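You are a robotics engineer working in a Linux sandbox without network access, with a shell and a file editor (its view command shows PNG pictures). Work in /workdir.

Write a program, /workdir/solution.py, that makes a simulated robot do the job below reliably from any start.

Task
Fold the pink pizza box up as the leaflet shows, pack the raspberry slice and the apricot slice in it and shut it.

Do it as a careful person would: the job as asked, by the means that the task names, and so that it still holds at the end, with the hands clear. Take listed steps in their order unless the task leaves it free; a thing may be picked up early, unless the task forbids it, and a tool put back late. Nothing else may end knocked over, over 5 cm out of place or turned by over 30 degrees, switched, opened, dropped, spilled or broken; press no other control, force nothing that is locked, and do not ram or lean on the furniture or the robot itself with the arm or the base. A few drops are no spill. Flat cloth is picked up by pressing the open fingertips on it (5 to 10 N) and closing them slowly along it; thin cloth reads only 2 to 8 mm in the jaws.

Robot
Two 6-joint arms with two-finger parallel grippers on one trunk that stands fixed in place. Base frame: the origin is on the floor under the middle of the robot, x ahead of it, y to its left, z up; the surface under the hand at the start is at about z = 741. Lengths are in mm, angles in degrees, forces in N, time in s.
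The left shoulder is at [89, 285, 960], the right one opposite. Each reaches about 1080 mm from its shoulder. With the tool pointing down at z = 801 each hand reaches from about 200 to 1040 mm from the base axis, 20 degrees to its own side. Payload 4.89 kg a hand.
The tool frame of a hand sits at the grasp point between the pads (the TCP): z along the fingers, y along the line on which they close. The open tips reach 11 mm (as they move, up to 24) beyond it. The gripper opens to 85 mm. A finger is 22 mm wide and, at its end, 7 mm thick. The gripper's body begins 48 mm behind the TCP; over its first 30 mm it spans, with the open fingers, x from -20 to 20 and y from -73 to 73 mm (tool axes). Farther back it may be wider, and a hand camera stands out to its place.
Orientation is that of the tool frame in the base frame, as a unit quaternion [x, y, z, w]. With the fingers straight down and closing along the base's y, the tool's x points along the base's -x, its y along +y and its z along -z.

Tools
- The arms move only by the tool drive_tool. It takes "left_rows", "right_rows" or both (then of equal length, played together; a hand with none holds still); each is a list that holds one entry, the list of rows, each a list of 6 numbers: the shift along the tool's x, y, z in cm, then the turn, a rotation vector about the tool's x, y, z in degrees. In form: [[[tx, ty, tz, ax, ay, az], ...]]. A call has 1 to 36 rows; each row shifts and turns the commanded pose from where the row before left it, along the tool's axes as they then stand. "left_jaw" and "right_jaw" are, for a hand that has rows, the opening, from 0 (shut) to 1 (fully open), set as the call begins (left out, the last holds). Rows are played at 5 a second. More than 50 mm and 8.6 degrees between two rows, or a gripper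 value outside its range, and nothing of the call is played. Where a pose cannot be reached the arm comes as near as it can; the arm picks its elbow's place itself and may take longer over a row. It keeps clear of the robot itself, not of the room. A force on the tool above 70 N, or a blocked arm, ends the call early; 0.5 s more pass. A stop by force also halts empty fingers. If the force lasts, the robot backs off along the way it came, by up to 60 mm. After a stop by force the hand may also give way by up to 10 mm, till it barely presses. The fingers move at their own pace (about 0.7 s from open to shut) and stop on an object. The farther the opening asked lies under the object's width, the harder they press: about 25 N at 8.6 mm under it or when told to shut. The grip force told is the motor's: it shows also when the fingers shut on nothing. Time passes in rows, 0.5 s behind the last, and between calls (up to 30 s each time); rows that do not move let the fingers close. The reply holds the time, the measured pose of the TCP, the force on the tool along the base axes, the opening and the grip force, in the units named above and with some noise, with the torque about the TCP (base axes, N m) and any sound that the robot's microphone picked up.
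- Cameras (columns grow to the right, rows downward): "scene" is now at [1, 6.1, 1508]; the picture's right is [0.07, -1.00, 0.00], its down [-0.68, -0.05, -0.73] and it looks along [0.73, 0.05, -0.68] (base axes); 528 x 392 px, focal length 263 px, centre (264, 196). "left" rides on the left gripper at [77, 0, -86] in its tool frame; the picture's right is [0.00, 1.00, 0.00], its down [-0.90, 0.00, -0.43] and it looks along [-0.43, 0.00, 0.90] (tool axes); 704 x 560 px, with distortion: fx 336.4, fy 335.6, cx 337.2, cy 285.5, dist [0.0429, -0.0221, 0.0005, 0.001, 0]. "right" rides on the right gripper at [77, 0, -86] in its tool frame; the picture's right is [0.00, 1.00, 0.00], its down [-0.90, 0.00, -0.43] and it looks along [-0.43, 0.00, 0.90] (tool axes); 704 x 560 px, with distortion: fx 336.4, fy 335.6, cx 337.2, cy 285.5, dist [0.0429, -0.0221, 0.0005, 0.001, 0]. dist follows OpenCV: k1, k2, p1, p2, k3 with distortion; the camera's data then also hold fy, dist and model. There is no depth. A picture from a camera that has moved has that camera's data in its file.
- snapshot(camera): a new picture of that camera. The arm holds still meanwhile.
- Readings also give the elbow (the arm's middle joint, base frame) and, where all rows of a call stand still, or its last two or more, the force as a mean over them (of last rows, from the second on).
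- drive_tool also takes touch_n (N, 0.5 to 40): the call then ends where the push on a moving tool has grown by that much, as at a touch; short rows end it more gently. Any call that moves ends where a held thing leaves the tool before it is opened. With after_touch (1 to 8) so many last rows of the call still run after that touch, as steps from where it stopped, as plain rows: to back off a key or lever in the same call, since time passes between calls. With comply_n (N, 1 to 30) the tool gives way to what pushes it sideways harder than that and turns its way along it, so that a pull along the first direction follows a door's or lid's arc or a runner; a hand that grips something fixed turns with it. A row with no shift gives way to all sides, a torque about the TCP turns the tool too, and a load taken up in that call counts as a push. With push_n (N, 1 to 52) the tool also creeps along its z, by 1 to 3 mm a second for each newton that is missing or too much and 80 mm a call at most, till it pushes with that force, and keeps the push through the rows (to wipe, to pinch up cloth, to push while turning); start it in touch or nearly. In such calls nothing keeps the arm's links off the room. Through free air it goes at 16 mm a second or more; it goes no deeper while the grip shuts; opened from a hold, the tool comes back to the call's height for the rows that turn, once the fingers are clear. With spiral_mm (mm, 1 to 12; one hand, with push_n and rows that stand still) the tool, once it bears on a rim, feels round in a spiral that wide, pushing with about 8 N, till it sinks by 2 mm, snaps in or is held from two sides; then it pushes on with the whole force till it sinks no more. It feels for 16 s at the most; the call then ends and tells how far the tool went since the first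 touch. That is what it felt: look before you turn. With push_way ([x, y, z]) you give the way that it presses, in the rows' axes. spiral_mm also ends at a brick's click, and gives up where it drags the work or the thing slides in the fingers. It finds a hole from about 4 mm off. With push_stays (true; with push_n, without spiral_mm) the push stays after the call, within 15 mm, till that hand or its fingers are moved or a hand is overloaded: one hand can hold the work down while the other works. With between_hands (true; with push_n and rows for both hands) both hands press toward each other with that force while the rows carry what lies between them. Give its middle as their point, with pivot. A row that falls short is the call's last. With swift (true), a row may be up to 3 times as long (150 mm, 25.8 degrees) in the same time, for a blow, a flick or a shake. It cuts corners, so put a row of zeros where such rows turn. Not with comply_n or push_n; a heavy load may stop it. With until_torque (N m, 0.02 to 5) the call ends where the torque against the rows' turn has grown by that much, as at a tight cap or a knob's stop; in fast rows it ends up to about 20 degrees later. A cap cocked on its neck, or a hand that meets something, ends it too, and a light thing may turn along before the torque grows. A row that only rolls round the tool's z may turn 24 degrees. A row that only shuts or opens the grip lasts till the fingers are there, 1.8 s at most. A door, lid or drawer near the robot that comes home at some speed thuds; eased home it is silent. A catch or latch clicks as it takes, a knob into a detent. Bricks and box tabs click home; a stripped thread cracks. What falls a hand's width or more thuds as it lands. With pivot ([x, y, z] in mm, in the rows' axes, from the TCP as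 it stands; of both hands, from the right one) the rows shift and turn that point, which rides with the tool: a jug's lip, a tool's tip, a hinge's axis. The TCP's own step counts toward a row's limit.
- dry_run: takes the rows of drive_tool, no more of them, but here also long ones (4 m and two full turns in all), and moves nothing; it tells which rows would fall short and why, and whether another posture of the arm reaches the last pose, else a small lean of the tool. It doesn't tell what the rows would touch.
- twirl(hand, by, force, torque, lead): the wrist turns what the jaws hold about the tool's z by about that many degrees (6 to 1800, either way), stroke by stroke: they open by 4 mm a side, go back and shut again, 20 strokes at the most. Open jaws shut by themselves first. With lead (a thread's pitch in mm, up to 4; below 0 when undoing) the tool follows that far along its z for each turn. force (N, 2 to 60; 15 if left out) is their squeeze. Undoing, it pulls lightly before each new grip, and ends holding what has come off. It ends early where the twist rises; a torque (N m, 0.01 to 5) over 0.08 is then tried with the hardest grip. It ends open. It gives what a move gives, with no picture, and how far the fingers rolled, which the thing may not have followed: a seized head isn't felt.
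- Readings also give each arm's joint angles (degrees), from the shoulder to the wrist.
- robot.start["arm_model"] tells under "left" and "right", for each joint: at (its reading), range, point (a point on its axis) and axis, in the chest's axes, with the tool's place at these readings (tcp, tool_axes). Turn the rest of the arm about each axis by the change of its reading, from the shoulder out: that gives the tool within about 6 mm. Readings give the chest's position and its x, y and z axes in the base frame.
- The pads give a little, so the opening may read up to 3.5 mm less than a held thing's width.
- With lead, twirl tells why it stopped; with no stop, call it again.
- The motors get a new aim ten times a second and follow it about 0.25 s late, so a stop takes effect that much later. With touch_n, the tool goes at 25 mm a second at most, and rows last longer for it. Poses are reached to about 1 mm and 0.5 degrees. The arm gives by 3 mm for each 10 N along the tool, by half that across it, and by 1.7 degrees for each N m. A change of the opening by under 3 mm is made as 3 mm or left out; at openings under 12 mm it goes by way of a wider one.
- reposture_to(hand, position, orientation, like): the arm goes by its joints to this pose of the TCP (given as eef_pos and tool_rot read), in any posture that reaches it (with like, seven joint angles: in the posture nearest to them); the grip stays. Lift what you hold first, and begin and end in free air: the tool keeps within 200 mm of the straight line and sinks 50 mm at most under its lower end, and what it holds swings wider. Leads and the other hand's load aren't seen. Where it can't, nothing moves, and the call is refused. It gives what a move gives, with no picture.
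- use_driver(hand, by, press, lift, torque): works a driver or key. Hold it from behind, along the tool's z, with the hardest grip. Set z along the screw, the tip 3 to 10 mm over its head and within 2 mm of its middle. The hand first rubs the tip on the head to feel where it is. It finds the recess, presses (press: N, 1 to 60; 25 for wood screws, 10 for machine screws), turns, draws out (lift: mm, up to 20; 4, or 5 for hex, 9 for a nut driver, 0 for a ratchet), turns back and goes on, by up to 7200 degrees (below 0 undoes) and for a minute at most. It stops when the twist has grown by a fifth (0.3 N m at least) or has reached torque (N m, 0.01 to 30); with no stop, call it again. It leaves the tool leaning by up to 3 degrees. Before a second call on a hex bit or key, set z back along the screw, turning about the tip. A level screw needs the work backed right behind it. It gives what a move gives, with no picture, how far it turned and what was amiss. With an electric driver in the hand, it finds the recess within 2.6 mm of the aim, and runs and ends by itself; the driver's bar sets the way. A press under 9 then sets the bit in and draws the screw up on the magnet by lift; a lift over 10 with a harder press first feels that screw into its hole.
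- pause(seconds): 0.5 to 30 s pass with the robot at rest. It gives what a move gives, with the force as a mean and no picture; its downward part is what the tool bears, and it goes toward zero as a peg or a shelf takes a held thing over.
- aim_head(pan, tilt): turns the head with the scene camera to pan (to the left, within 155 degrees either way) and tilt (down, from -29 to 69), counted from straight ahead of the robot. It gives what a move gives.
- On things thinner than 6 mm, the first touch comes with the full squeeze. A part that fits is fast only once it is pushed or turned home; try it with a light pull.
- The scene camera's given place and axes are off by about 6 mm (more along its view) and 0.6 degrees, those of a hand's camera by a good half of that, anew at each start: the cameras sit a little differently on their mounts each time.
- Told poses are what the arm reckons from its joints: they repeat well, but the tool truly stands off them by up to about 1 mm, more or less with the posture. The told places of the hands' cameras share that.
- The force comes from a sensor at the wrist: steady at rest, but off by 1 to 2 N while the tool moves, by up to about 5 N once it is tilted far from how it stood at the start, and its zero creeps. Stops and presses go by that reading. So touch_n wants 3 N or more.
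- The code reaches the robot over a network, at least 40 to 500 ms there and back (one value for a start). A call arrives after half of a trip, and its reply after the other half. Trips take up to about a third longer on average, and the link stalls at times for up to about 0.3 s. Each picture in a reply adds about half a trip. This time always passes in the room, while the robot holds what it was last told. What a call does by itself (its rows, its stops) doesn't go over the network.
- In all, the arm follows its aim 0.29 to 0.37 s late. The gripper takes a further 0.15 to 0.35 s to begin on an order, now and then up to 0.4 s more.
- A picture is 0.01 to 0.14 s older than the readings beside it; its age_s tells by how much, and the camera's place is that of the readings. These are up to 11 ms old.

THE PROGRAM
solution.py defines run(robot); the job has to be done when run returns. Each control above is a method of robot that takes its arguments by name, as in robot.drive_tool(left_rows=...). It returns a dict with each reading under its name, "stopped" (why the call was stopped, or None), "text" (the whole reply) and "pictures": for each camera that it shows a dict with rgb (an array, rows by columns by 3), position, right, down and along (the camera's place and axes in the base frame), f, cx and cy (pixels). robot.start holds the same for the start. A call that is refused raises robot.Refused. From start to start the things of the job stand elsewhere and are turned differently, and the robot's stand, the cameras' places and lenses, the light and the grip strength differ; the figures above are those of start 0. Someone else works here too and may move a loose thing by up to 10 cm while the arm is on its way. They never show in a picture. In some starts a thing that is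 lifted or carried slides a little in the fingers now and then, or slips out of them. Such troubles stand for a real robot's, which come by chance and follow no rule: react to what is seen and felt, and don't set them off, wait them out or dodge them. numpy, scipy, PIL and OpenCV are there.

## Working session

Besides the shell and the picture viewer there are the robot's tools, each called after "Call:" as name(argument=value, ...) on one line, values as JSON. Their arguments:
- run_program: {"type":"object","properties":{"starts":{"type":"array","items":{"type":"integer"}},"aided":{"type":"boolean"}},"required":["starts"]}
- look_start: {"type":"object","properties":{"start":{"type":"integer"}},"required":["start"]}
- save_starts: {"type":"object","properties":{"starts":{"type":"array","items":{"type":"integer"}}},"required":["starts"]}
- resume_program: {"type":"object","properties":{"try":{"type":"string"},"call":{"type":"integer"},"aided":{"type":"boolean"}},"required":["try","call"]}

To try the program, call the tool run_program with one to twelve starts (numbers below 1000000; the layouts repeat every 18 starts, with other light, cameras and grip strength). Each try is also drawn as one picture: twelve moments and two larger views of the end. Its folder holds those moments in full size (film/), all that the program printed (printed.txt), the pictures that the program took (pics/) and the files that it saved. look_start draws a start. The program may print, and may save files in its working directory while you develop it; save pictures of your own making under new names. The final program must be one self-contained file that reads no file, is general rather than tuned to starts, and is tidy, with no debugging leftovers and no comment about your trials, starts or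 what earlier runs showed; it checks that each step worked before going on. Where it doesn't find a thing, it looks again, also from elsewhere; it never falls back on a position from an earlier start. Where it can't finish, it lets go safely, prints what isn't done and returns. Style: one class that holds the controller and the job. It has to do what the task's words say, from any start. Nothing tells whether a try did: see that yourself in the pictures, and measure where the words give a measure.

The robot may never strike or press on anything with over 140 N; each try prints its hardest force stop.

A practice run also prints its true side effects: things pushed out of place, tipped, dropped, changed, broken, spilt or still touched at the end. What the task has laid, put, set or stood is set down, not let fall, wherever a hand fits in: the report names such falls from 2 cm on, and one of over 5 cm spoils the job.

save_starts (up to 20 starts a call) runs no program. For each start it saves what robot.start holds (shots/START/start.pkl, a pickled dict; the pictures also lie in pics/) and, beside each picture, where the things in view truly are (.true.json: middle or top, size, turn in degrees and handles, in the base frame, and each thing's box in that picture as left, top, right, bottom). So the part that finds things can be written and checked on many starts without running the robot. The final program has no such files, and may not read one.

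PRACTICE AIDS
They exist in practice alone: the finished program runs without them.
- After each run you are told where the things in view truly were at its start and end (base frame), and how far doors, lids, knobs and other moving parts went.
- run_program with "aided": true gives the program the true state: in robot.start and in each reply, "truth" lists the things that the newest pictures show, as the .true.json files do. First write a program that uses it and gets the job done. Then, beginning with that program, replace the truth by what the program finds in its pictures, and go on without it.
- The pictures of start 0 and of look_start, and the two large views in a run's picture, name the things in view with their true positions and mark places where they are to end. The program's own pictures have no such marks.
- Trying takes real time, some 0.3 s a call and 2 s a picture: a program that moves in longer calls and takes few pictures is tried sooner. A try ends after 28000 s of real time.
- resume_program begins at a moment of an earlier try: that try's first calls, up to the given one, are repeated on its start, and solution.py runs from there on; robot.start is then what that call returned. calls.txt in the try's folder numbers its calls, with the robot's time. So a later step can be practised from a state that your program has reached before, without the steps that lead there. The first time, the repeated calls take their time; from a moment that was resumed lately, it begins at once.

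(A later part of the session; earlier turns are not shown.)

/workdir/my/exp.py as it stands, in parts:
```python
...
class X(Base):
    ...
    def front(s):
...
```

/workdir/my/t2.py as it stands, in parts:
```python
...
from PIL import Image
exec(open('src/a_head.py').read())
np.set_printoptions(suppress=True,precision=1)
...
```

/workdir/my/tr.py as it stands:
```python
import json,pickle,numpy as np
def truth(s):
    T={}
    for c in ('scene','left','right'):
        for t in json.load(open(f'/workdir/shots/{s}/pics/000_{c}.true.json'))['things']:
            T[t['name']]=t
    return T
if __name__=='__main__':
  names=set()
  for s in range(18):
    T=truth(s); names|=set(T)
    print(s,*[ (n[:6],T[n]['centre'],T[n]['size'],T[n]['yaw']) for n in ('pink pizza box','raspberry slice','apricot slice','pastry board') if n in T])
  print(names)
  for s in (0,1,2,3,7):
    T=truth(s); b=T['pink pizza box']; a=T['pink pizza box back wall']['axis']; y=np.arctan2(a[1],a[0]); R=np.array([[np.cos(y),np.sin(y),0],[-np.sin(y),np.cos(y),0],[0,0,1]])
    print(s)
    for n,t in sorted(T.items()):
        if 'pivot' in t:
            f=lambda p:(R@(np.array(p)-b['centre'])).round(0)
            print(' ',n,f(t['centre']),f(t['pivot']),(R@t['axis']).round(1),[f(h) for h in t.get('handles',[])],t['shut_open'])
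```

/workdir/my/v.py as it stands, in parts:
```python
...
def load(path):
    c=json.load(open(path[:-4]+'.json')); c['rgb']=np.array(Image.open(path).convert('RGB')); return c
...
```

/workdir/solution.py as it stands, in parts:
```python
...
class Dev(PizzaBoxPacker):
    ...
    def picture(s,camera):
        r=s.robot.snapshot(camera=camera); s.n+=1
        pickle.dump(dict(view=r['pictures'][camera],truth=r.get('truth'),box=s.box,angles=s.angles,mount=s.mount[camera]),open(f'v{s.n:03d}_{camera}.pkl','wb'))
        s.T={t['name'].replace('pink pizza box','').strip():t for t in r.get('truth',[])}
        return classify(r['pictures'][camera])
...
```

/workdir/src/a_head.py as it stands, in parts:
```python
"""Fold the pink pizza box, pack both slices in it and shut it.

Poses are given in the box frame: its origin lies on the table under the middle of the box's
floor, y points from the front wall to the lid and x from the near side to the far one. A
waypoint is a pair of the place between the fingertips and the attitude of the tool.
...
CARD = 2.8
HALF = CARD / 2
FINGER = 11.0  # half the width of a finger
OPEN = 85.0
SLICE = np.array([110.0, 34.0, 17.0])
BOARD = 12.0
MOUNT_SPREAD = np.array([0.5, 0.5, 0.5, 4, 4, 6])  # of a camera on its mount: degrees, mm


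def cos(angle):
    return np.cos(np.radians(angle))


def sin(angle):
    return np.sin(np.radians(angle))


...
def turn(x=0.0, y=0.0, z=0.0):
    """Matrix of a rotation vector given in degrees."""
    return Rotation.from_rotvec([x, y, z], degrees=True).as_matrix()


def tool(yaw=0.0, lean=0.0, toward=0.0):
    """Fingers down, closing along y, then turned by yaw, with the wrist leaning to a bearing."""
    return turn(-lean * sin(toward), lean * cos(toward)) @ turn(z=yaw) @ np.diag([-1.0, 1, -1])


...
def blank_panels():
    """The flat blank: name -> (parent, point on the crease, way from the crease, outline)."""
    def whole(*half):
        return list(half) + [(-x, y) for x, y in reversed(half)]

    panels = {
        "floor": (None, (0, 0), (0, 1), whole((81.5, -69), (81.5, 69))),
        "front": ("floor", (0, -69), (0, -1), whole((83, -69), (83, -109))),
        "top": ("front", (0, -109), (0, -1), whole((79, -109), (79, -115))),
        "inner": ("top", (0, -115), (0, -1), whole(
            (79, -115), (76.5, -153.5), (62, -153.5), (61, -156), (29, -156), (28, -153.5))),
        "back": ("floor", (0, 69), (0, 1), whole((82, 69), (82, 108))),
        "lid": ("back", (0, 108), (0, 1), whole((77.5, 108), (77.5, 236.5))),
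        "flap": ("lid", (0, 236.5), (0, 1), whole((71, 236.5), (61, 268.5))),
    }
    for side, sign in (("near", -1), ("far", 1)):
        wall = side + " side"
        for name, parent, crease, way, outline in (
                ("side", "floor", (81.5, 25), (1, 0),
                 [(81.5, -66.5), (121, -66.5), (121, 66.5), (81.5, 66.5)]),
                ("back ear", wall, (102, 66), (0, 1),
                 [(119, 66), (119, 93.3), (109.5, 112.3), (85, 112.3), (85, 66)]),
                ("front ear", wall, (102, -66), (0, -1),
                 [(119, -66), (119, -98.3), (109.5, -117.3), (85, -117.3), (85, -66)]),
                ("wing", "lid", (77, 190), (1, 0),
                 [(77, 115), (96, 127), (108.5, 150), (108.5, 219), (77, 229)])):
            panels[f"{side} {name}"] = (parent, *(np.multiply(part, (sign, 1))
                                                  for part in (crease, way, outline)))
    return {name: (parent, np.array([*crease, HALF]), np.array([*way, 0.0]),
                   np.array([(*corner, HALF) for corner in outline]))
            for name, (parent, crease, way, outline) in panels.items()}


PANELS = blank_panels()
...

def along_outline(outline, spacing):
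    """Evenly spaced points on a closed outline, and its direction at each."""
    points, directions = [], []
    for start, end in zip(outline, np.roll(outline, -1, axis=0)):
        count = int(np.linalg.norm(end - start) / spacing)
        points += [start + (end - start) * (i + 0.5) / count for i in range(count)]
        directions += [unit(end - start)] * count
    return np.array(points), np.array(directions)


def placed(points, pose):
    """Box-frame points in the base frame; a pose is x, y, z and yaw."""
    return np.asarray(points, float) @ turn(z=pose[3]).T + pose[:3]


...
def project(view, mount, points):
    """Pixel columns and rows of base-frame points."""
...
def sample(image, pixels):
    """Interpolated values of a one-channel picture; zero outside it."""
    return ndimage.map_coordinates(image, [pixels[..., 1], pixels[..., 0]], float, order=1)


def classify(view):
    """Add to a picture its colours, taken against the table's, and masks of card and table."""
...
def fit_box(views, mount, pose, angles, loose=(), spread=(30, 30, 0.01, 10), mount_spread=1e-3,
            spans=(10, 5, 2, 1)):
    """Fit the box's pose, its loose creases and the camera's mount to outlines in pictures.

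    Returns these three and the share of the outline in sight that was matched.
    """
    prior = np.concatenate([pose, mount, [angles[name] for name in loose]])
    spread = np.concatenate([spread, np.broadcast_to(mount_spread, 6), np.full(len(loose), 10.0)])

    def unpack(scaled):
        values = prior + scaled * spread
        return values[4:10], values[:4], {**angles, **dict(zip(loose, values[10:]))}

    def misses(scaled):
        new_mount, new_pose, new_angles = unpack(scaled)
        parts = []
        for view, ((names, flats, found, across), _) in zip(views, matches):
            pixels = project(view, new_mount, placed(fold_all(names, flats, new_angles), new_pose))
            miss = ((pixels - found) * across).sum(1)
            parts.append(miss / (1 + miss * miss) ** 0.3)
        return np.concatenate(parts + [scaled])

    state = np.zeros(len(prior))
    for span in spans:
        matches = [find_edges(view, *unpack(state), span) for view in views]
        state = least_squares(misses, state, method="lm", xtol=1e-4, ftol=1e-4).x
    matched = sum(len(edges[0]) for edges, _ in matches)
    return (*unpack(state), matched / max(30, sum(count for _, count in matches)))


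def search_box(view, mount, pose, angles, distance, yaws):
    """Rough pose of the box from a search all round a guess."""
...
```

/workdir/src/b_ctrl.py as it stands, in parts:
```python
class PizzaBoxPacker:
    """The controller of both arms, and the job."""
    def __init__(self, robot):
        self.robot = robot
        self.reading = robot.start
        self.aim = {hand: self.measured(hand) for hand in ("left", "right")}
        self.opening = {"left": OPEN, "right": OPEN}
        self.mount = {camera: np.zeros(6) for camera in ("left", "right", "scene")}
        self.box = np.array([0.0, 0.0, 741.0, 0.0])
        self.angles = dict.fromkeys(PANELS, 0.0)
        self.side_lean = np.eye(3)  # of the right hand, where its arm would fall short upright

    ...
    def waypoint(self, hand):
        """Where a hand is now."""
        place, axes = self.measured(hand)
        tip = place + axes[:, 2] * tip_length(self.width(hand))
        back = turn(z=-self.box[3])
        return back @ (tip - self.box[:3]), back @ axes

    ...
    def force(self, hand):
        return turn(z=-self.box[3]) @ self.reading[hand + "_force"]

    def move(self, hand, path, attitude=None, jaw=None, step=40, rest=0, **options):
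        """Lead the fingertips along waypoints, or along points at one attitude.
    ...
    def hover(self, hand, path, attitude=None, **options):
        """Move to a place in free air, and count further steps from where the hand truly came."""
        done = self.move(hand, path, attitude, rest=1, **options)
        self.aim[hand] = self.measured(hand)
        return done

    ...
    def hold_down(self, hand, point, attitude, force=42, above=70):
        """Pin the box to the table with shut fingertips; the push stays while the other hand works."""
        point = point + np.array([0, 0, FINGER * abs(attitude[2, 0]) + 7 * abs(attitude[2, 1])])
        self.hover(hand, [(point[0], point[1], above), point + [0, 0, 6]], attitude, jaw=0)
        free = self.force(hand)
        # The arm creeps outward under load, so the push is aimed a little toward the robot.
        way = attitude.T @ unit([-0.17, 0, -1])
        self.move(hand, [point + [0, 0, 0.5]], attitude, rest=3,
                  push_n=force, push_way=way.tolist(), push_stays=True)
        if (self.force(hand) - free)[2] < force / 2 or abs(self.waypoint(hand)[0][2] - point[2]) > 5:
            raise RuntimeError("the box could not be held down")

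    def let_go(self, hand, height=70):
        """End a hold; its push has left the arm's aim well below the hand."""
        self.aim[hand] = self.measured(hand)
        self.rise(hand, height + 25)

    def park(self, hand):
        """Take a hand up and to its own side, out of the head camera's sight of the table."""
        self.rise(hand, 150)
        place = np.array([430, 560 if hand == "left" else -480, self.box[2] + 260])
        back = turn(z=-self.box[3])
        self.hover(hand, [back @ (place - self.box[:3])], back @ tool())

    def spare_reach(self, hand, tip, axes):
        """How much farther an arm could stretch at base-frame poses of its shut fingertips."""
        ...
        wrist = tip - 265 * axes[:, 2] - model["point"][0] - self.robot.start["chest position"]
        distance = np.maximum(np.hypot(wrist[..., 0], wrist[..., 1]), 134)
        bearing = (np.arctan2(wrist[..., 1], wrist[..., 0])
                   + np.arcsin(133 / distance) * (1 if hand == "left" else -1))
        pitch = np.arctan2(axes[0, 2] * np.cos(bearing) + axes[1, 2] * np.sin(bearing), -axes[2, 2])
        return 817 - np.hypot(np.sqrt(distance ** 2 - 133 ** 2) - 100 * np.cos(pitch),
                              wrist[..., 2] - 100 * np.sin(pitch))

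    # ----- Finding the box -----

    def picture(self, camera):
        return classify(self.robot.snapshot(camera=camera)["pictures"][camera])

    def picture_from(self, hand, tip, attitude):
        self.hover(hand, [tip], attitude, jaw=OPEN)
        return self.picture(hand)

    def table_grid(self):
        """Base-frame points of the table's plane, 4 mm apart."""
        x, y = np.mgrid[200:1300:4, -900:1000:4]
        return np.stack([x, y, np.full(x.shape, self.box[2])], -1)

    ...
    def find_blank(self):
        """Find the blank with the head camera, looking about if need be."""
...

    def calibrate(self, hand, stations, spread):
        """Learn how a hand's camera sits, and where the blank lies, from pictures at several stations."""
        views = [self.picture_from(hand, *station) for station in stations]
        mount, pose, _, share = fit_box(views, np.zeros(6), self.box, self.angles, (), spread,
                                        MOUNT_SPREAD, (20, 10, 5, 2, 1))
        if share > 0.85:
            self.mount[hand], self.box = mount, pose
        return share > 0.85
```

```bash
cd /workdir && python3 - <<'E'
import re
p='src/a_head.py'; s=open(p).read()
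s=s.replace('whole((83, -69), (83, -109))','whole((83, -69), (83.5, -109))')
s=s.replace('(79, -115), (76.5, -153.5), (62, -153.5), (61, -156), (29, -156), (28, -153.5)','(79, -115), (76.5, -152.7), (62, -152.7), (61, -155.7), (29, -155.7), (28, -152.7)')
s=s.replace('whole((77.5, 108), (77.5, 236.5))','whole((78.2, 108), (78.2, 237))')
s=s.replace('whole((71, 236.5), (61, 268.5))','whole((72, 236.5), (62, 267.7))')
s=s.replace('(119, 93.3), (109.5, 112.3), (85, 112.3)','(119, 92.5), (109.2, 111.7), (85, 111.7)')
s=s.replace('(119, -98.3), (109.5, -117.3), (85, -117.3)','(119, -97.5), (109.2, -116.7), (85, -116.7)')
s=s.replace('[(77, 115), (96, 127), (108.5, 150)','[(77, 115), (86, 118), (97, 127), (108.5, 149)')
open(p,'w').write(s)
E
cat > src/c_job.py <<'E'
    def survey(self):
        """Find the blank exactly and true up the left and head cameras; gives a picture of the table."""
        stations = [((-10, 110, 200), tool(-90)), ((-10, 55, 200), tool()), ((-10, 0, 200), tool(90)),
                    ((0, -30, 110), tool(0, 25, 180)), ((0, 170, 110), tool())]
        self.park("right")
        self.park("left")
        for _ in range(3):
            self.find_blank()
            found = self.calibrate("left", stations, (30, 30, 10, 10))
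            self.park("left")
            if found:
                view = self.picture("scene")
                mount, _, _, share = fit_box([view], np.zeros(6), self.box, self.angles, (), [0.1] * 4,
                                             2 * MOUNT_SPREAD, (30, 20, 10, 5))
                if share > 0.7:
                    self.mount["scene"] = mount
                    return view
        raise RuntimeError("the flat box could not be measured")

    def look(self, hand, *loose, station=(-10, 55, 200), attitude=None):
        """Find the box anew, with the angles of its loose creases; it may have slid or been moved."""
        for height in (0, 60, 120):
            view = self.picture_from(hand, np.add(station, (0, 0, height)),
                                     tool() if attitude is None else attitude)
            mount = self.mount[hand]
            _, pose, angles, share = fit_box([view], mount, self.box, self.angles, loose)
            if share < 0.8:
                guess = search_box(view, mount, self.box, self.angles, 120, range(-30, 31, 5))
                _, other_pose, other_angles, other_share = fit_box([view], mount, guess, self.angles, loose)
                if other_share > share + 0.03:
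                    pose, angles, share = other_pose, other_angles, other_share
            self.note("look", hand, share, pose, {name: angles[name] for name in loose})
            if share > 0.6:
                self.box, self.angles = pose, angles
                return view
        raise RuntimeError("the box was lost from sight")

    # ----- Making room -----

    def work_pose(self, view):
        """The pose of the blank that leaves room round it and that both arms reach best."""
        grid = self.table_grid()
        bare = (abs(view["red"]) < 0.08) & (abs(view["blue"]) < 0.13) & (view["light"] > -0.55)
        free = sample(bare | view["pink"] & (view["light"] > -0.55), project(view, self.mount["scene"], grid))
        free = ndimage.binary_opening(ndimage.binary_closing(free > 0.5, iterations=2), iterations=6)
        labels, _ = ndimage.label(free)

        def lookup(image, points):
            return sample(image, (points - grid[0, 0])[..., 1::-1] / 4)

        free = labels == round(lookup(labels, self.box[None, :3])[0])
        room = 4 * (ndimage.distance_transform_edt(free) - ndimage.distance_transform_edt(~free))
        # Places round the blank, each with the room that the fingers need there.
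        needs = np.array([(-132, 25, 25), (-120, 190, 25), (-83, -69, 35), (-83, 108, 35), (0, 285, 10),
                          (71, 268, 10), (140, 190, 15), (150, 110, 15), (150, -100, 15), (119, -117, 15),
                          (80, -156, 20), (40, -156, 25), (0, -170, 20), (-40, -156, 20), (-80, -156, 10)])
        shifts = np.array([(x, y, 0) for x in range(-260, 101, 5) for y in range(-200, 261, 5)])
        best = (-np.inf, self.box, 0)
        for yaw in range(-45, 46, 3):
            pose = self.box + [0, 0, 0, yaw]
            gap = (lookup(room, placed(needs * (1, 1, 0), pose) + shifts[:, None]) - needs[:, 2]).min(1)
            for slant in (0, 8, 16, 24):
                slanted = turn(y=-slant)
                reach = np.min([
                    self.spare_reach(hand, placed(tip, pose) + shifts, turn(z=pose[3]) @ attitude)
                    for hand, tip, attitude in (
                        ("left", (138, 25, 0), tool()), ("left", (126, 190, 0), tool()),
                        ("left", (135, -86, 8), tool(0, 15, 90)), ("right", (0, -35, 15), slanted @ tool()),
                        ("right", (0, 150, 8), slanted @ tool(90, 35, -90)))], axis=0)
                score = (np.minimum(reach, 40) + 3 * np.minimum(reach, 12) + 3 * np.minimum(gap, 5)
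                         + 0.3 * np.minimum(gap, 20) - 0.03 * np.linalg.norm(shifts, axis=1)
                         - 0.25 * abs(yaw) - 4 * slant)
                if score.max() > best[0]:
                    best = (score.max(), pose + [*shifts[score.argmax()], 0], slant)
                    self.plan = (reach[score.argmax()], gap[score.argmax()], room, needs)
        return best[1:]

    def make_room(self, view):
        """Slide the blank to its work pose with the open fingertips, and true up the right camera."""
        goal, self.slant = self.work_pose(view)
        self.note("goal", goal, self.slant, self.plan[:2])
        handle = np.array([-101.0, 0, 0])
        for _ in range(5):
            self.look("left")
            shift, yaw = turn(z=-self.box[3]) @ (goal - self.box)[:3], goal[3] - self.box[3]
            if np.linalg.norm(shift) < 8 and abs(yaw) < 3:
                break
            self.hover("left", [handle + [0, 0, 60], handle + [0, 0, 10]], tool())
            path = [(turn(z=part * yaw) @ handle + part * shift + [0, 0, -3.5], tool(part * yaw))
                    for part in np.linspace(0, 1.04, 3 + int(abs(yaw) / 2))]
            self.move("left", path[:1] + path, step=6, rest=1)
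            self.rise("left", 60)
        else:
            raise RuntimeError("the flat box could not be slid into reach")
        self.hover("left", [(-10, 250, 200)], tool())
        stations = [((-40, -150, 170), tool(-40, 10, 180)), ((-40, -130, 150), tool(0, 10, 180)),
                    ((0, -70, 130), tool(90, 20, -120))]
        if not self.calibrate("right", stations, (1.2, 1.2, 0.7, 0.2)):
            raise RuntimeError("the right camera did not find the box")

    # ----- Folding -----

    def stance(self, hand, yaw=0.0, lean=0.0, toward=0.0):
        """An attitude of the tool; the right one slants toward the robot where its arm is too short."""
        return turn(y=-self.slant * (hand == "right")) @ tool(yaw, lean, toward)

    def feel(self, hand, start, way, attitude, depths):
        """Press on from a point along a way till the fingers meet something; tells where they stand."""
        self.move(hand, [start], attitude, rest=2)
        free = self.force(hand)
        for depth in depths:
            self.move(hand, [start + way * depth], attitude, step=3, rest=3)
            if (free - self.force(hand)) @ way > 2.5:
                self.note("feel", depth, self.waypoint(hand)[0] - start, self.force(hand) - free)
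                return self.waypoint(hand)[0]
        raise RuntimeError("the fingers felt nothing where the box should be")

    def prise(self, hand, name, length, yaw, opening=82):
        """Raise a flat panel by a pad's friction on its cut edge, so that it stays ajar."""
        _, crease, way, _ = PANELS[name]
        attitude = self.stance(hand, yaw, np.degrees(4 / opening), np.degrees(np.arctan2(way[1], way[0])))
        to_pad = attitude[:, 1] * np.sign(attitude[:, 1] @ way) * opening / 2
        rim = crease + way * length - to_pad + UP * (FINGER * abs(attitude[2, 0]) - HALF)
        first = np.degrees(3 / length)
        for bite in (4.5, 5.5, 3.5, 6.5):
            beside = rim + 6 * way
            self.hover(hand, [beside + 70 * UP] * 4 + [beside + 12 * UP, beside + 5 * UP], attitude, jaw=opening)
            beside[2] = self.feel(hand, beside + 4 * UP, -UP, attitude, (6, 8, 10, 12))[2] + 0.2
            edge = self.feel(hand, beside, -way, attitude, (9, 10.5, 12, 13.5, 15))
            edge[2] = beside[2] - 0.4
            arc = [edge + way * (length * (cos(a) - 1) + HALF * sin(a) - bite - min(3.5, a / 4))
                   + UP * (length - 4) * sin(a)
                   for a in [0, 0, first, 2 * first, 3 * first, *np.arange(4 * first, 45, 5), 45]]
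            self.move(hand, arc, attitude, rest=2)
            loaded = self.force(hand)
            off = beside + UP * length * sin(45)
            self.move(hand, [off], attitude, step=10, rest=2)
            spring = np.linalg.norm(loaded - self.force(hand))
            self.note("prise", name, loaded - self.force(hand), truth=True)
            self.rise(hand, 60)
            if spring > 2:
                return
        raise RuntimeError(f"the {name} panel could not be lifted")

    def stand_up(self, hand, name, length, attitude):
        """Push a panel that is ajar upright with the side of the shut fingers."""
        _, crease, way, _ = PANELS[name]
        foot = crease + way * FINGER + UP * (7 * abs(attitude[2, 1]) - HALF)
        beside = foot + way * (length + 5)
        self.hover(hand, [beside + 60 * UP] * 4 + [beside + 10 * UP], attitude, jaw=0)
        self.move(hand, [beside + 1.5 * UP] + [
            foot + way * (length * cos(a) + HALF * sin(a) - 1) + UP * max(1.5, length * sin(a) - min(13, length / 4))
            for a in (15, 25, 35, 45, 55, 65, 75, 85, 90)], attitude, step=15, rest=2)
        self.note("stand", name, self.force(hand), truth=True)

    def overfold(self, hand, name, length, end):
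        """Press a standing panel far over, so that it springs back to about upright."""
        _, crease, way, _ = PANELS[name]

        def at(out, height):
            return crease + way * (out + FINGER) + UP * (height - HALF)

        arc = [at(length * cos(a) - 8, HALF + length * sin(a) - HALF * cos(a))
               for a in [*range(135, end, 6), end]]
        level = length * sin(130) - 0.7
        self.move(hand, [at(2, level), at(-0.3 * length, level)] + arc, tool(), jaw=0, step=8, rest=3)
        self.note("over", name, self.force(hand), truth=True)
        self.move(hand, [arc[1], at(-length / 2, length + 6), at(15, length + 6), at(15, level)], tool(), step=12)
        self.note("rest", name, truth=True)

    def fold_sides(self):
        self.hold_down("right", (0, -35, CARD), self.stance("right", 90, 30, -90))
        self.look("left")
        for side in ("near", "far"):
            name = side + " side"
            self.prise("left", name, 39.5, -90)
            self.stand_up("left", name, 39.5, tool())
            for _ in range(2):
                self.overfold("left", name, 39.5, 172)
            self.rise("left", 70)
            self.angles.update({name: 90, side + " back ear": -37, side + " front ear": -37})
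            self.look("left", name, side + " back ear", side + " front ear")

    def sweep_ear(self, side, end):
        """Swing an ear of a standing side round into the box, and well past its place."""
        name = f"{side} {end} ear"
        signs = np.array([*np.sign(PANELS[name][1][:2]), 1])
        last = 160 if end == "back" else 148
        arc = []
        for a in [*range(0, last, 15), last]:
            offset = HALF + FINGER * abs(cos(a)) + 8 * abs(sin(a))
            arc.append((81.5 - 28 * sin(a) + offset * cos(a), 66 + 28 * cos(a) + offset * sin(a), 8))
        attitude = tool(0, 15, 90)
        self.hover("left", signs * [(135, 86, 65), (135, 86, 65), (135, 86, 10)], attitude, jaw=0)
        self.move("left", signs * arc, attitude, step=12, rest=3)
        self.note("ear", name, self.force("left"), truth=True)
        self.move("left", signs * [(30, 52, 11), (30, 56, 65)], attitude, step=15)
        self.angles[name] = 82

    def fold_ears(self):
        for side in ("far", "near"):
            self.sweep_ear(side, "back")
        self.look("left", "near side", "far side")
        self.let_go("right")
        self.hold_down("right", (0, -95, CARD), self.stance("right", 90, 38, -90))
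        self.look("left", "near side", "far side")
        for side in ("far", "near"):
            self.sweep_ear(side, "front")
        self.look("left", "near side", "far side")
        self.let_go("right")

    def roll_front(self):
        """Bend the inner wall over the standing front wall as far as the floor lets it."""
        attitude = self.stance("right", 90)
        self.stand_up("right", "front", 84, attitude)
        arc = []
        for a in (15, 30, 45, 60, 75, 90, 105, 120, 130, 140, 150, 160):
            radius = np.interp(a, [85, 110, 150, 180], [27, 36, 36, 32])
            offset = HALF + FINGER * abs(cos(a))
            arc.append((0, -69 + 6 * sin(a / 2) + radius * sin(a) - offset * cos(a),
                        41.4 + 6 * cos(a / 2) + radius * cos(a) + offset * sin(a) + 7 * abs(attitude[2, 1])))
        self.move("right", arc, attitude, step=6, rest=2)
        self.note("roll", self.force("right"), truth=True)
        self.move("right", [(0, -35, 25), (0, -35, 85)], attitude, step=10)
        self.angles.update(front=52, top=57, inner=30)
        self.note("rolled", truth=True)

    def pinch_front(self):
        """Squeeze the inner wall against the front wall till its tabs reach their slots."""
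        def astride(outer, height, lean, opening):
            return ((0, outer + opening / 2 * cos(lean), height + opening / 2 * sin(lean)),
                    self.stance("right", 0, lean, -90))

        self.hover("right", [astride(-118, 85, 25, 68)] * 4, jaw=68)
        self.move("right", [astride(y, z, 25, 68) for y, z in ((-118, 25), (-100, 18))], step=20)
        self.move("right", [astride(y, z, 25, 68) for y, z in ((-86, 24), (-76, 31), (-69, 34))], step=5)
        for opening in (56, 44):
            self.move("right", [astride(-69, 34, 25, opening)], jaw=opening, rest=3)
            self.note("close", self.force("right"), self.width("right"), truth=True)
        for a, lean in ((10, 22), (30, 15), (48, 8), (62, 0)):
            opening = (6 + 35 * cos(a) + HALF * sin(a)) / cos(lean)
            height = 39.4 - 35 * sin(a) + HALF * cos(a) - opening * sin(lean)
            self.move("right", [astride(-69, height, lean, opening)], jaw=opening, step=4, rest=3)
            self.note("bend", a, self.force("right"), self.width("right"), truth=True)
        height = self.waypoint("right")[0][2]
        for rise in (0, 2, 4, 5, 6, 7, 8):
            width = max(self.width("right") - 4, 9)
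            self.move("right", [astride(-69.4, height + rise, 0, width)], jaw=0, rest=5)
            self.note("pinch", rise, self.waypoint("right")[0], self.force("right"), self.width("right"), truth=True)
            if self.width("right") < 10.5:
                break
        home = self.width("right") < 10.5
        self.move("right", [self.waypoint("right")], jaw=40, rest=5)
        self.rise("right", 85)
        return home

    def fold_front(self):
        self.hover("right", [(0, -130, 100)], self.stance("right"), jaw=82)
        self.hold_down("left", (0, 45, CARD), tool(-90, 30, 90))
        self.look("right", station=(-30, -90, 170), attitude=self.stance("right"))
        self.prise("right", "front", 84, 0)
        self.roll_front()
        if not any(self.pinch_front() for _ in range(3)):
            raise RuntimeError("the front wall could not be locked")
        attitude = self.stance("right")
        self.hover("right", [(0, -65, 60)] * 5 + [(0, -65, 50)], attitude, jaw=0)
        self.move("right", [(0, -65, 33 + FINGER * abs(attitude[2, 0]))], attitude, step=3, rest=3)
        self.note("press", self.force("right"), "click" in self.reading["text"], truth=True)
        self.move("right", [(0, -65, 70)], attitude, step=10)
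        self.angles.update({"front": 89.5, "top": 85, "inner": 94, "near side": 89.5, "far side": 89.5,
                            "near front ear": 89.5, "far front ear": 89.5})
        self.look("right", station=(-30, -90, 170), attitude=self.stance("right"))
        self.let_go("left")

    def crease_lid(self):
        """Crease the wings till they stand; the flap only half, so that it springs against the front."""
        self.hover("left", [(0, 230, 200)], tool())
        attitude = self.stance("right", 90, 35, -90)
        self.hover("right", [(0, -30, 120)], attitude, jaw=0)
        self.hold_down("right", (0, 150, CARD), attitude, 45, 110)
        station = (-10, 200, 200)
        self.look("left", station=station)
        for name in ("near wing", "far wing"):
            self.prise("left", name, 31.5, -90)
            self.stand_up("left", name, 31.5, tool())
            for _ in range(2):
                self.overfold("left", name, 31.5, 165)
            self.rise("left", 70)
            self.angles[name] = 92
            self.look("left", name, station=station)
        self.prise("left", "flap", 31.2, 0, 60)
        self.stand_up("left", "flap", 31.2, tool(-90))
        self.move("left", [(0, 285, 26), (0, 290, 60)], tool(-90), step=15)
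        self.angles["flap"] = 47
        self.look("left", "flap", station=station)
        self.let_go("right", 100)

    def raise_lid(self):
        """Crease the back wall's foot, which leaves the lid leaning back over the table."""
        attitude = self.stance("right", 90, 30, -90)
        self.hover("right", [(0, -15, 120)], attitude)
        self.hold_down("right", (0, -15, CARD), attitude, 30)
        self.look("left", station=(-10, 110, 200))
        attitude = tool(-90, 30, 90)
        self.hover("left", [(-77, 190, 60)] * 4 + [(-77, 175, 12)], attitude, jaw=30)
        self.move("left", [], jaw=0, rest=6)
        self.note("grip", self.width("left"))
        arc = [((-77, 69 + (106 + min(1, a / 6)) * cos(a) - 10.6 * sin(a),
                 HALF + (106 + min(1, a / 6)) * sin(a) + 10.6 * cos(a)), tool(-90, 30 - a, 90))
               for a in range(0, 61, 5)]
        self.move("left", arc, rest=2)
        self.note("raised", self.force("left"), truth=True)
        self.move("left", [], jaw=30, rest=6)
        self.move("left", [((-77, 90, 150), tool(-90)), ((0, 290, 150), attitude)])
        self.note("released", truth=True)
        ramp = [(0, 78.5 + 169 * cos(a) - (28 + a / 5) * sin(30), max(9, 169 * sin(a) - (28 + a / 5) * cos(30) - 5.5))
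                for a in range(15, 46, 5)]
        ramp += [on_lid(*place) + FINGER * np.array([0, cos(30), -sin(30)])
                 for place in ((60, 60, 100), (75, 75, 95), (90, 92, 92), (90, 105, 92), (90, 120, 92))]
        self.hover("left", [(0, 280, 60)] * 3, attitude, jaw=0)
        self.move("left", [(0, 255, 9)] + ramp, attitude, step=15, rest=2)
        self.note("ramp", self.force("left"), truth=True)
        self.move("left", ramp[:-9:-1] + [(0, 275, 100), (0, 290, 220)], attitude)
        self.angles.update({"back": 43, "lid": 12, "near back ear": 86, "far back ear": 86})
        self.look("left", "back", "lid", station=(-10, 110, 250))
        self.let_go("right")

E
python3 - <<'E'
p='/workdir/src/a_head.py'; s=open(p).read()
s=s.replace('BOARD = 12.0\n','BOARD = 12.0\nUP = np.array([0.0, 0.0, 1.0])\n')
s=s.replace('''def along_outline(''','''def on_lid(back, slope, distance):
    """A point on the middle line of the lid's outer face; both angles count from the table."""
    return np.array([0, 69 + 39 * cos(back) + distance * cos(slope) + HALF * sin(slope),
                     HALF + 39 * sin(back) + distance * sin(slope) - HALF * cos(slope)])


def along_outline(''')
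open(p,'w').write(s)
p='/workdir/src/b_ctrl.py'; s=open(p).read()
s=s.replace('self.side_lean = np.eye(3)  # of the right hand, where its arm would fall short upright','self.slant = 0')
s=s.replace('''        if share > 0.85:
            self.mount[hand], self.box = mount, pose
        return share > 0.85''','''        self.note("calibrate", hand, share, pose, mount)
        if share > 0.78:
            self.mount[hand], self.box = mount, pose
        return share > 0.78''')
s=s.rstrip('\n')+'\n\n'
open(p,'w').write(s)
E
cat > src/dev.py <<'E'

import sys, pickle, traceback
NAMES={'left side':'nS','right side':'fS','left back ear':'nB','right back ear':'fB','left front ear':'nF','right front ear':'fF','front wall':'front','wall top':'top','inner wall':'inner','back wall':'back','lid':'lid','lid flap':'flap','left lid wing':'nW','right lid wing':'fW'}
def fmt(x):
    if isinstance(x,(bool,np.bool_,str)) or x is None: return str(x)
    if isinstance(x,dict): return ' '.join(f'{k}={fmt(v)}' for k,v in x.items())
    if isinstance(x,(list,tuple,np.ndarray)): return '['+' '.join(fmt(v) for v in x)+']'
    return f'{round(float(x),2 if 0<x<1 else 1):g}'
class Dev(PizzaBoxPacker):
    def __init__(s,robot):
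        sys.stdout=open('log.txt','w',buffering=1); np.set_printoptions(suppress=True,precision=1,linewidth=200)
        super().__init__(robot); s.n=0; s.T={}; s.shown={}; s.fresh=False
    def keep(s,r):
        s.T.update({t['name'].replace('pink pizza box','').strip():t for t in r.get('truth',[])}); s.fresh=True
    def picture(s,camera):
        r=s.robot.snapshot(camera=camera); s.n+=1; s.keep(r)
        pickle.dump(dict(view=r['pictures'][camera],truth=dict(s.T),box=s.box,angles=dict(s.angles),mount=s.mount[camera]),open(f'v{s.n:03d}_{camera}.pkl','wb'))
        return classify(r['pictures'][camera])
    def note(s,*a,truth=False):
        if truth and s.T and s.verbose: s.keep(s.robot.snapshot(camera='scene'))
        x={}
        if s.fresh and '' in s.T:
            s.fresh=False; t=s.T['']; d=np.array([*(turn(z=-s.box[3])@(t['centre']-s.box[:3]))[:2],t['yaw']-s.box[3]])
            if abs(d).max()>1.6: x['OFF']=d
            for k,n in NAMES.items():
                if k in s.T and abs(s.T[k]['now']-s.shown.get(k,0))>1: x[n]=s.shown[k]=s.T[k]['now']
        print(fmt(s.reading['clock']),f'v{s.n}' if a[0] in('look','calibrate') else '',*map(fmt,a),'|' if x else '',fmt(x))
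    verbose=True
    def mark(s,name):
        st=dict(aim=s.aim,opening=s.opening,mount=s.mount,box=s.box,angles=s.angles,slant=s.slant,clock=s.reading['clock'])
        pickle.dump(st,open(f'state_{name}.pkl','wb')); print('==',name,s.reading['clock'])
    def stages(s,*names):
        try:
            for n in names: s.mark(n); getattr(s,n)()
            s.mark('end')
        except Exception as e:
            print('FAILED',repr(e),traceback.format_exc()[-500:] if not isinstance(e,RuntimeError) else '')
E
cat > my/t3.py <<'E'
import sys; sys.path.insert(0,'my')
from tr import *; from PIL import Image
exec(open('src/a_head.py').read()+open('src/b_ctrl.py').read()+open('src/c_job.py').read())
import time
class R: pass
ims=[]
for n in range(18):
    r=R(); r.start=pickle.load(open(f'shots/{n}/start.pkl','rb')); s=PizzaBoxPacker(r); T=truth(n); b=T['pink pizza box']
    s.box=np.array([*b['centre'][:2],b['foot_top_z'][0],b['yaw']]); v=classify(r.start['pictures']['scene'])
    m,_,_,sh=fit_box([v],np.zeros(6),s.box,s.angles,(),[.1]*4,2*MOUNT_SPREAD,(30,20,10,5)); s.mount['scene']=m
    t=time.time(); g,sl=s.work_pose(v); 
    q=T['raspberry slice']; c=np.array([(x,y,0) for x in(-55,0,55) for y in (-17,17)])@turn(z=q['yaw']).T+q['centre']; c=(c-g[:3])@turn(z=g[3])
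    print(n,round(sh,2),(g-s.box).round(),sl,np.round(s.plan[:2]),'rasp y',c[:,1].max().round(),round(time.time()-t,1))
    px=project(v,m,s.table_grid()).astype(np.float32); o=cv2.remap(v['rgb'],px[...,0],px[...,1],1).astype(float); o[s.plan[2]<0]*=.4; o=o.astype(np.uint8)
    for p in placed(s.plan[3]*(1,1,0),g): cv2.circle(o,(int((p[1]+900)/4),int((p[0]-200)/4)),2,(0,255,0),-1)
    ims.append(o[50:250,100:450][::-1,::-1])
ims+=[0*ims[0]]*2
Image.fromarray(np.vstack([np.hstack(ims[i:i+4]) for i in range(0,20,4)])).save('my/a.png')
E
python3 my/t3.py
```

```text
0 0.99 [-95.  25.   0.  -9.] 8 [16.  4.] rasp y -182.0 0.4
1 1.0 [-75.  -5.   0.   0.] 0 [40. 11.] rasp y -234.0 0.5
2 0.98 [-80.  15.   0.  15.] 0 [31.  6.] rasp y -154.0 0.5
3 1.0 [-100.  -80.    0.  -21.] 8 [14.  3.] rasp y -194.0 0.5
4 1.0 [-70.  50.   0.  -9.] 0 [28.  6.] rasp y -224.0 0.5
5 0.99 [-85.  20.   0. -12.] 0 [41. 12.] rasp y -136.0 0.5
6 1.0 [-70.  60.   0.   0.] 0 [40.  5.] rasp y -192.0 0.5
7 0.97 [-70.  25.   0.  -6.] 0 [26.  4.] rasp y -131.0 0.5
8 1.0 [-85.  -5.   0. -15.] 0 [24.  4.] rasp y -198.0 0.5
9 0.99 [-50. 100.   0. -18.] 0 [45.  4.] rasp y -262.0 0.5
10 1.0 [-90.  25.   0.  -6.] 0 [21.  6.] rasp y -181.0 0.4
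11 1.0 [-65.  35.   0. -15.] 0 [16.  5.] rasp y -227.0 0.4
12 1.0 [-90.   0.   0. -18.] 0 [13.  3.] rasp y -127.0 0.5
13 1.0 [-70. -20.   0. -21.] 0 [14. -1.] rasp y -129.0 0.5
14 0.97 [-70.  50.   0.  -3.] 0 [ 23. -11.] rasp y -215.0 0.5
15 0.99 [-110.   10.    0.  -15.] 0 [ 13. -20.] rasp y -115.0 0.5
16 1.0 [ -70. -200.    0.  -45.] 0 [ 13. -34.] rasp y 134.0 0.5
17 1.0 [-75. -20.   0. -27.] 0 [12. -2.] rasp y -320.0 0.5
```

View /workdir/my/a.png

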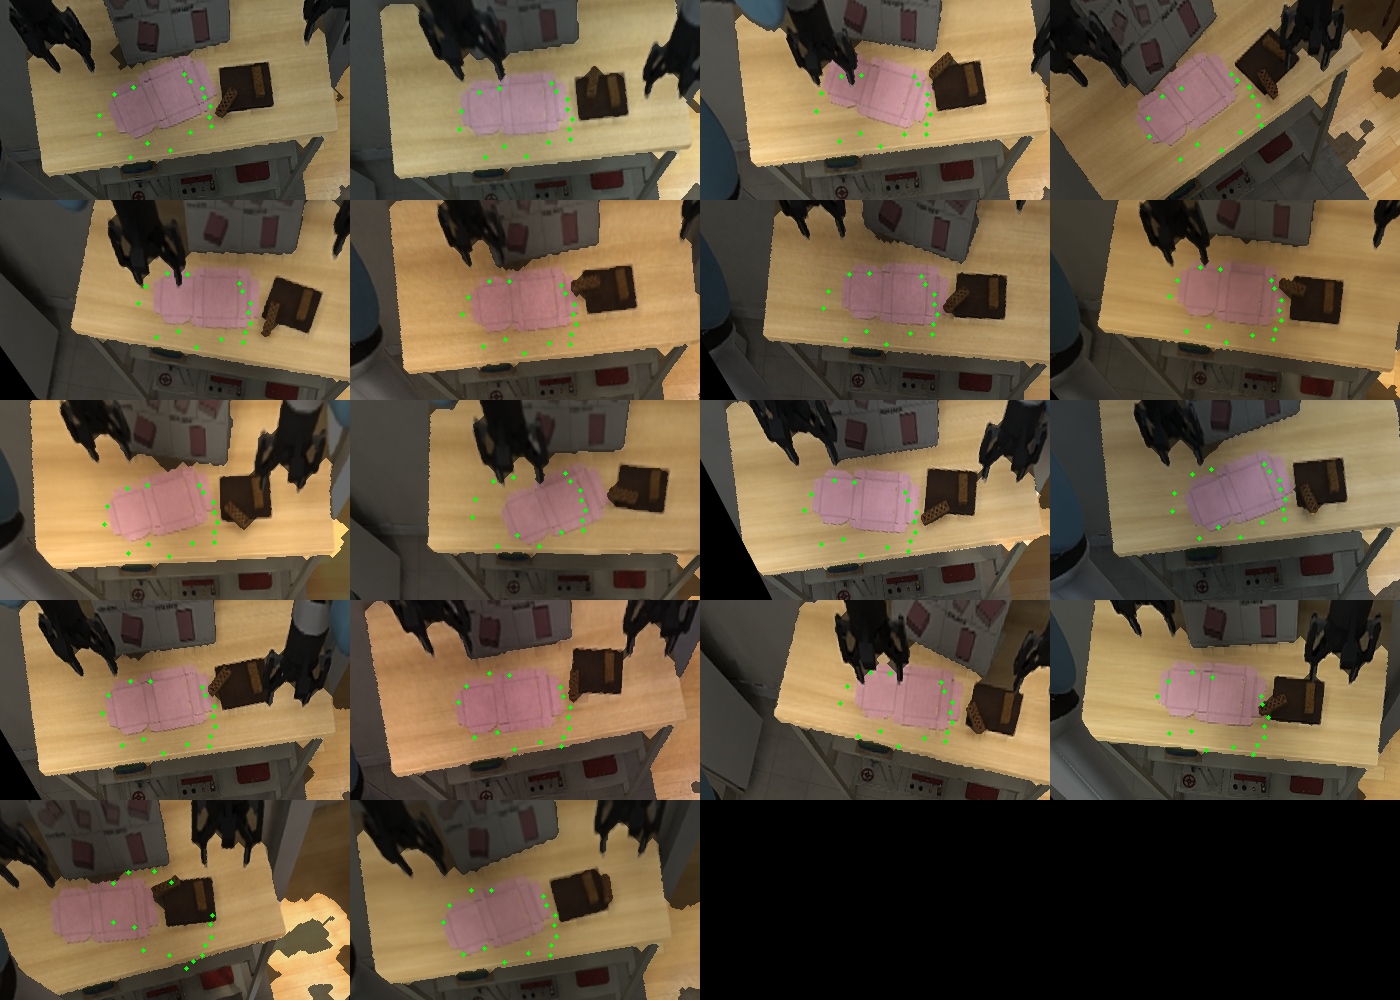

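```bash
cd /workdir && python3 - <<'E'
p='src/c_job.py'; s=open(p).read()
a=s.index('        best = (-np.inf, self.box, 0)'); b=s.index('    def make_room')
s=s[:a]+'''        best = (-np.inf, self.box)
        for yaw in range(-45, 46, 3):
            pose = self.box + [0, 0, 0, yaw]

            def reach(hand, tip, attitude):
                return self.spare_reach(hand, placed(tip, pose) + shifts, turn(z=pose[3]) @ attitude)

            gap = (lookup(room, placed(needs * (1, 1, 0), pose) + shifts[:, None]) - needs[:, 2]).min(1)
            left = np.min([reach("left", (138, 25, 0), tool()), reach("left", (126, 190, 0), tool()),
                           reach("left", (135, -86, 8), tool(0, 15, 90))], axis=0)
            right = reach("right", (0, 150, 8), turn(y=-25) @ tool(90, 35, -90))
            upright = reach("right", (0, -35, 15), tool())
            score = (np.minimum(left, 35) + 3 * np.minimum(left, 15) + 3 * np.minimum(right, 15)
                     + 0.7 * np.minimum(upright, 20) + 8 * np.minimum(gap, 5) + 0.4 * np.minimum(gap, 20)
                     - 0.03 * np.linalg.norm(shifts, axis=1) - 0.25 * abs(yaw))
            if score.max() > best[0]:
                best = (score.max(), pose + [*shifts[score.argmax()], 0])
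                self.plan = ([v[score.argmax()] for v in (left, right, upright)], gap[score.argmax()], room, needs)
        return best[1]

'''+s[b:]
s=s.replace('goal, self.slant = self.work_pose(view)','goal = self.work_pose(view)').replace('goal, self.slant, self.plan','goal, self.plan')
s=s.replace('(-80, -156, 10)])','(-80, -156, 10),\n                          (-119, -117, 10), (-150, -90, 0), (0, -80, 20)])')
a=s.index('    def stance'); b=s.index('    def feel')
s=s[:a]+'''    def stance(self, hand, yaw=0.0, lean=0.0, toward=0.0):
        """An attitude for work on the box; the right hand slants where it falls short of the front."""
        return (self.slant(hand, (0, -35, 15), tool()) if hand == "right" else np.eye(3)) @ tool(yaw, lean, toward)

'''+s[b:]
s=s.replace('self.stance("right", 90, 30, -90)','tool(90, 30, -90)').replace('self.stance("right", 90, 38, -90)','tool(90, 38, -90)').replace('self.stance("right", 90, 35, -90)','tool(90, 35, -90)')
open(p,'w').write(s)
p='src/b_ctrl.py'; s=open(p).read()
s=s.replace('        self.slant = 0\n','')
s=s.replace('''        point = point + np.array([0, 0, FINGER''','''        attitude = self.slant(hand, point, attitude) @ attitude
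        point = point + np.array([0, 0, FINGER''')
s=s.replace('''    # ----- Finding the box''','''    def slant(self, hand, tip, attitude):
        """The least lean toward the robot with which a hand reaches a waypoint."""
        for angle in range(0, 41, 2):
            axes = turn(z=self.box[3]) @ turn(y=-angle) @ attitude
            if self.spare_reach(hand, placed(tip, self.box), axes) > 10:
                return turn(y=-angle)
        raise RuntimeError(f"the box is out of the {hand} arm's reach")

    # ----- Finding the box''')
s=s.replace("self.hover(hand, [tip], attitude, jaw=OPEN)","self.hover(hand, [tip], self.slant(hand, tip, attitude) @ attitude, jaw=OPEN)")
open(p,'w').write(s)
p='src/c_job.py'; s=open(p).read()
s=s.replace(', attitude=self.stance("right"))',')').replace('station=(-10, 55, 200), attitude=None','station=(-10, 55, 200)').replace('''(0, 0, height)),
                                     tool() if attitude is None else attitude)''','(0, 0, height)), tool())')
open(p,'w').write(s)
E
sed -i 's/slant=s.slant,//' src/dev.py
sed -i 's/g,sl=s.work_pose(v)/g=s.work_pose(v)/; s/sl,np.round(s.plan\[:2\])/np.round(s.plan[0]),round(s.plan[1])/; s/c\[:,1\].max().round()/np.hypot(np.maximum(abs(c[:,0])-79,0),np.maximum(-156-c[:,1],0)).min().round()/' my/t3.py; python3 my/t3.py
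cat > my/build.sh <<'E'
cd /workdir; cat src/a_head.py src/b_ctrl.py src/c_job.py src/d_pack.py src/dev.py > solution.py 2>/dev/null; cat >> solution.py
E
sh my/build.sh <<'E'
def run(robot):
    s=Dev(robot); s.begin=lambda:s.make_room(s.survey())
    s.stages('begin','fold_sides','fold_ears','fold_front','crease_lid','raise_lid')
E
python3 -c "import solution"
```

```text
0 0.99 [-100.   30.    0.  -21.] [99. 37. 17.] 6 rasp y 37.0 0.2
1 1.0 [-50.  30.   0.   0.] [91. 48. 21.] 21 rasp y 110.0 0.2
2 0.98 [-70.  20.   0.  15.] [46. 68. 45.] 7 rasp y 45.0 0.3
3 1.0 [-90. -65.   0.  -6.] [112.  52. -19.] 6 rasp y 63.0 0.2
4 1.0 [-70.  50.   0.  -9.] [ 28. 131. 117.] 6 rasp y 68.0 0.2
5 0.99 [-60.  55.   0.   0.] [80. 56. 24.] 23 rasp y 40.0 0.3
6 1.0 [-50. 100.   0.   0.] [35. 48. 30.] 15 rasp y 77.0 0.2
7 0.97 [-55.  45.   0.  -6.] [36. 37. 35.] 13 rasp y 27.0 0.3
8 1.0 [-70.  20.   0. -12.] [103.  44.  23.] 21 rasp y 67.0 0.2
9 0.99 [-50. 100.   0. -18.] [ 49. 100.  65.] 4 rasp y 106.0 0.3
10 1.0 [-60.  40.   0.   0.] [88. 31. 23.] 16 rasp y 47.0 0.2
11 1.0 [-70.  70.   0. -18.] [30. 51. 19.] 6 rasp y 105.0 0.3
12 1.0 [-80.  25.   0.  -3.] [106.  46.  15.] 6 rasp y 21.0 0.2
13 1.0 [-50.  -5.   0.  -3.] [75. 46. 19.] 6 rasp y 27.0 0.2
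14 0.97 [-65.  40.   0.  -3.] [ 13. 138. 122.] -9 rasp y 50.0 0.2
15 0.99 [-75.  60.   0.   0.] [85. -6. -8.] 4 rasp y 31.0 0.2
16 1.0 [-105.   -5.    0.   12.] [203. -52. -81.] 4 rasp y 30.0 0.2
17 1.0 [-55. -10.   0.  -9.] [139.  50.  19.] 5 rasp y 222.0 0.2
```

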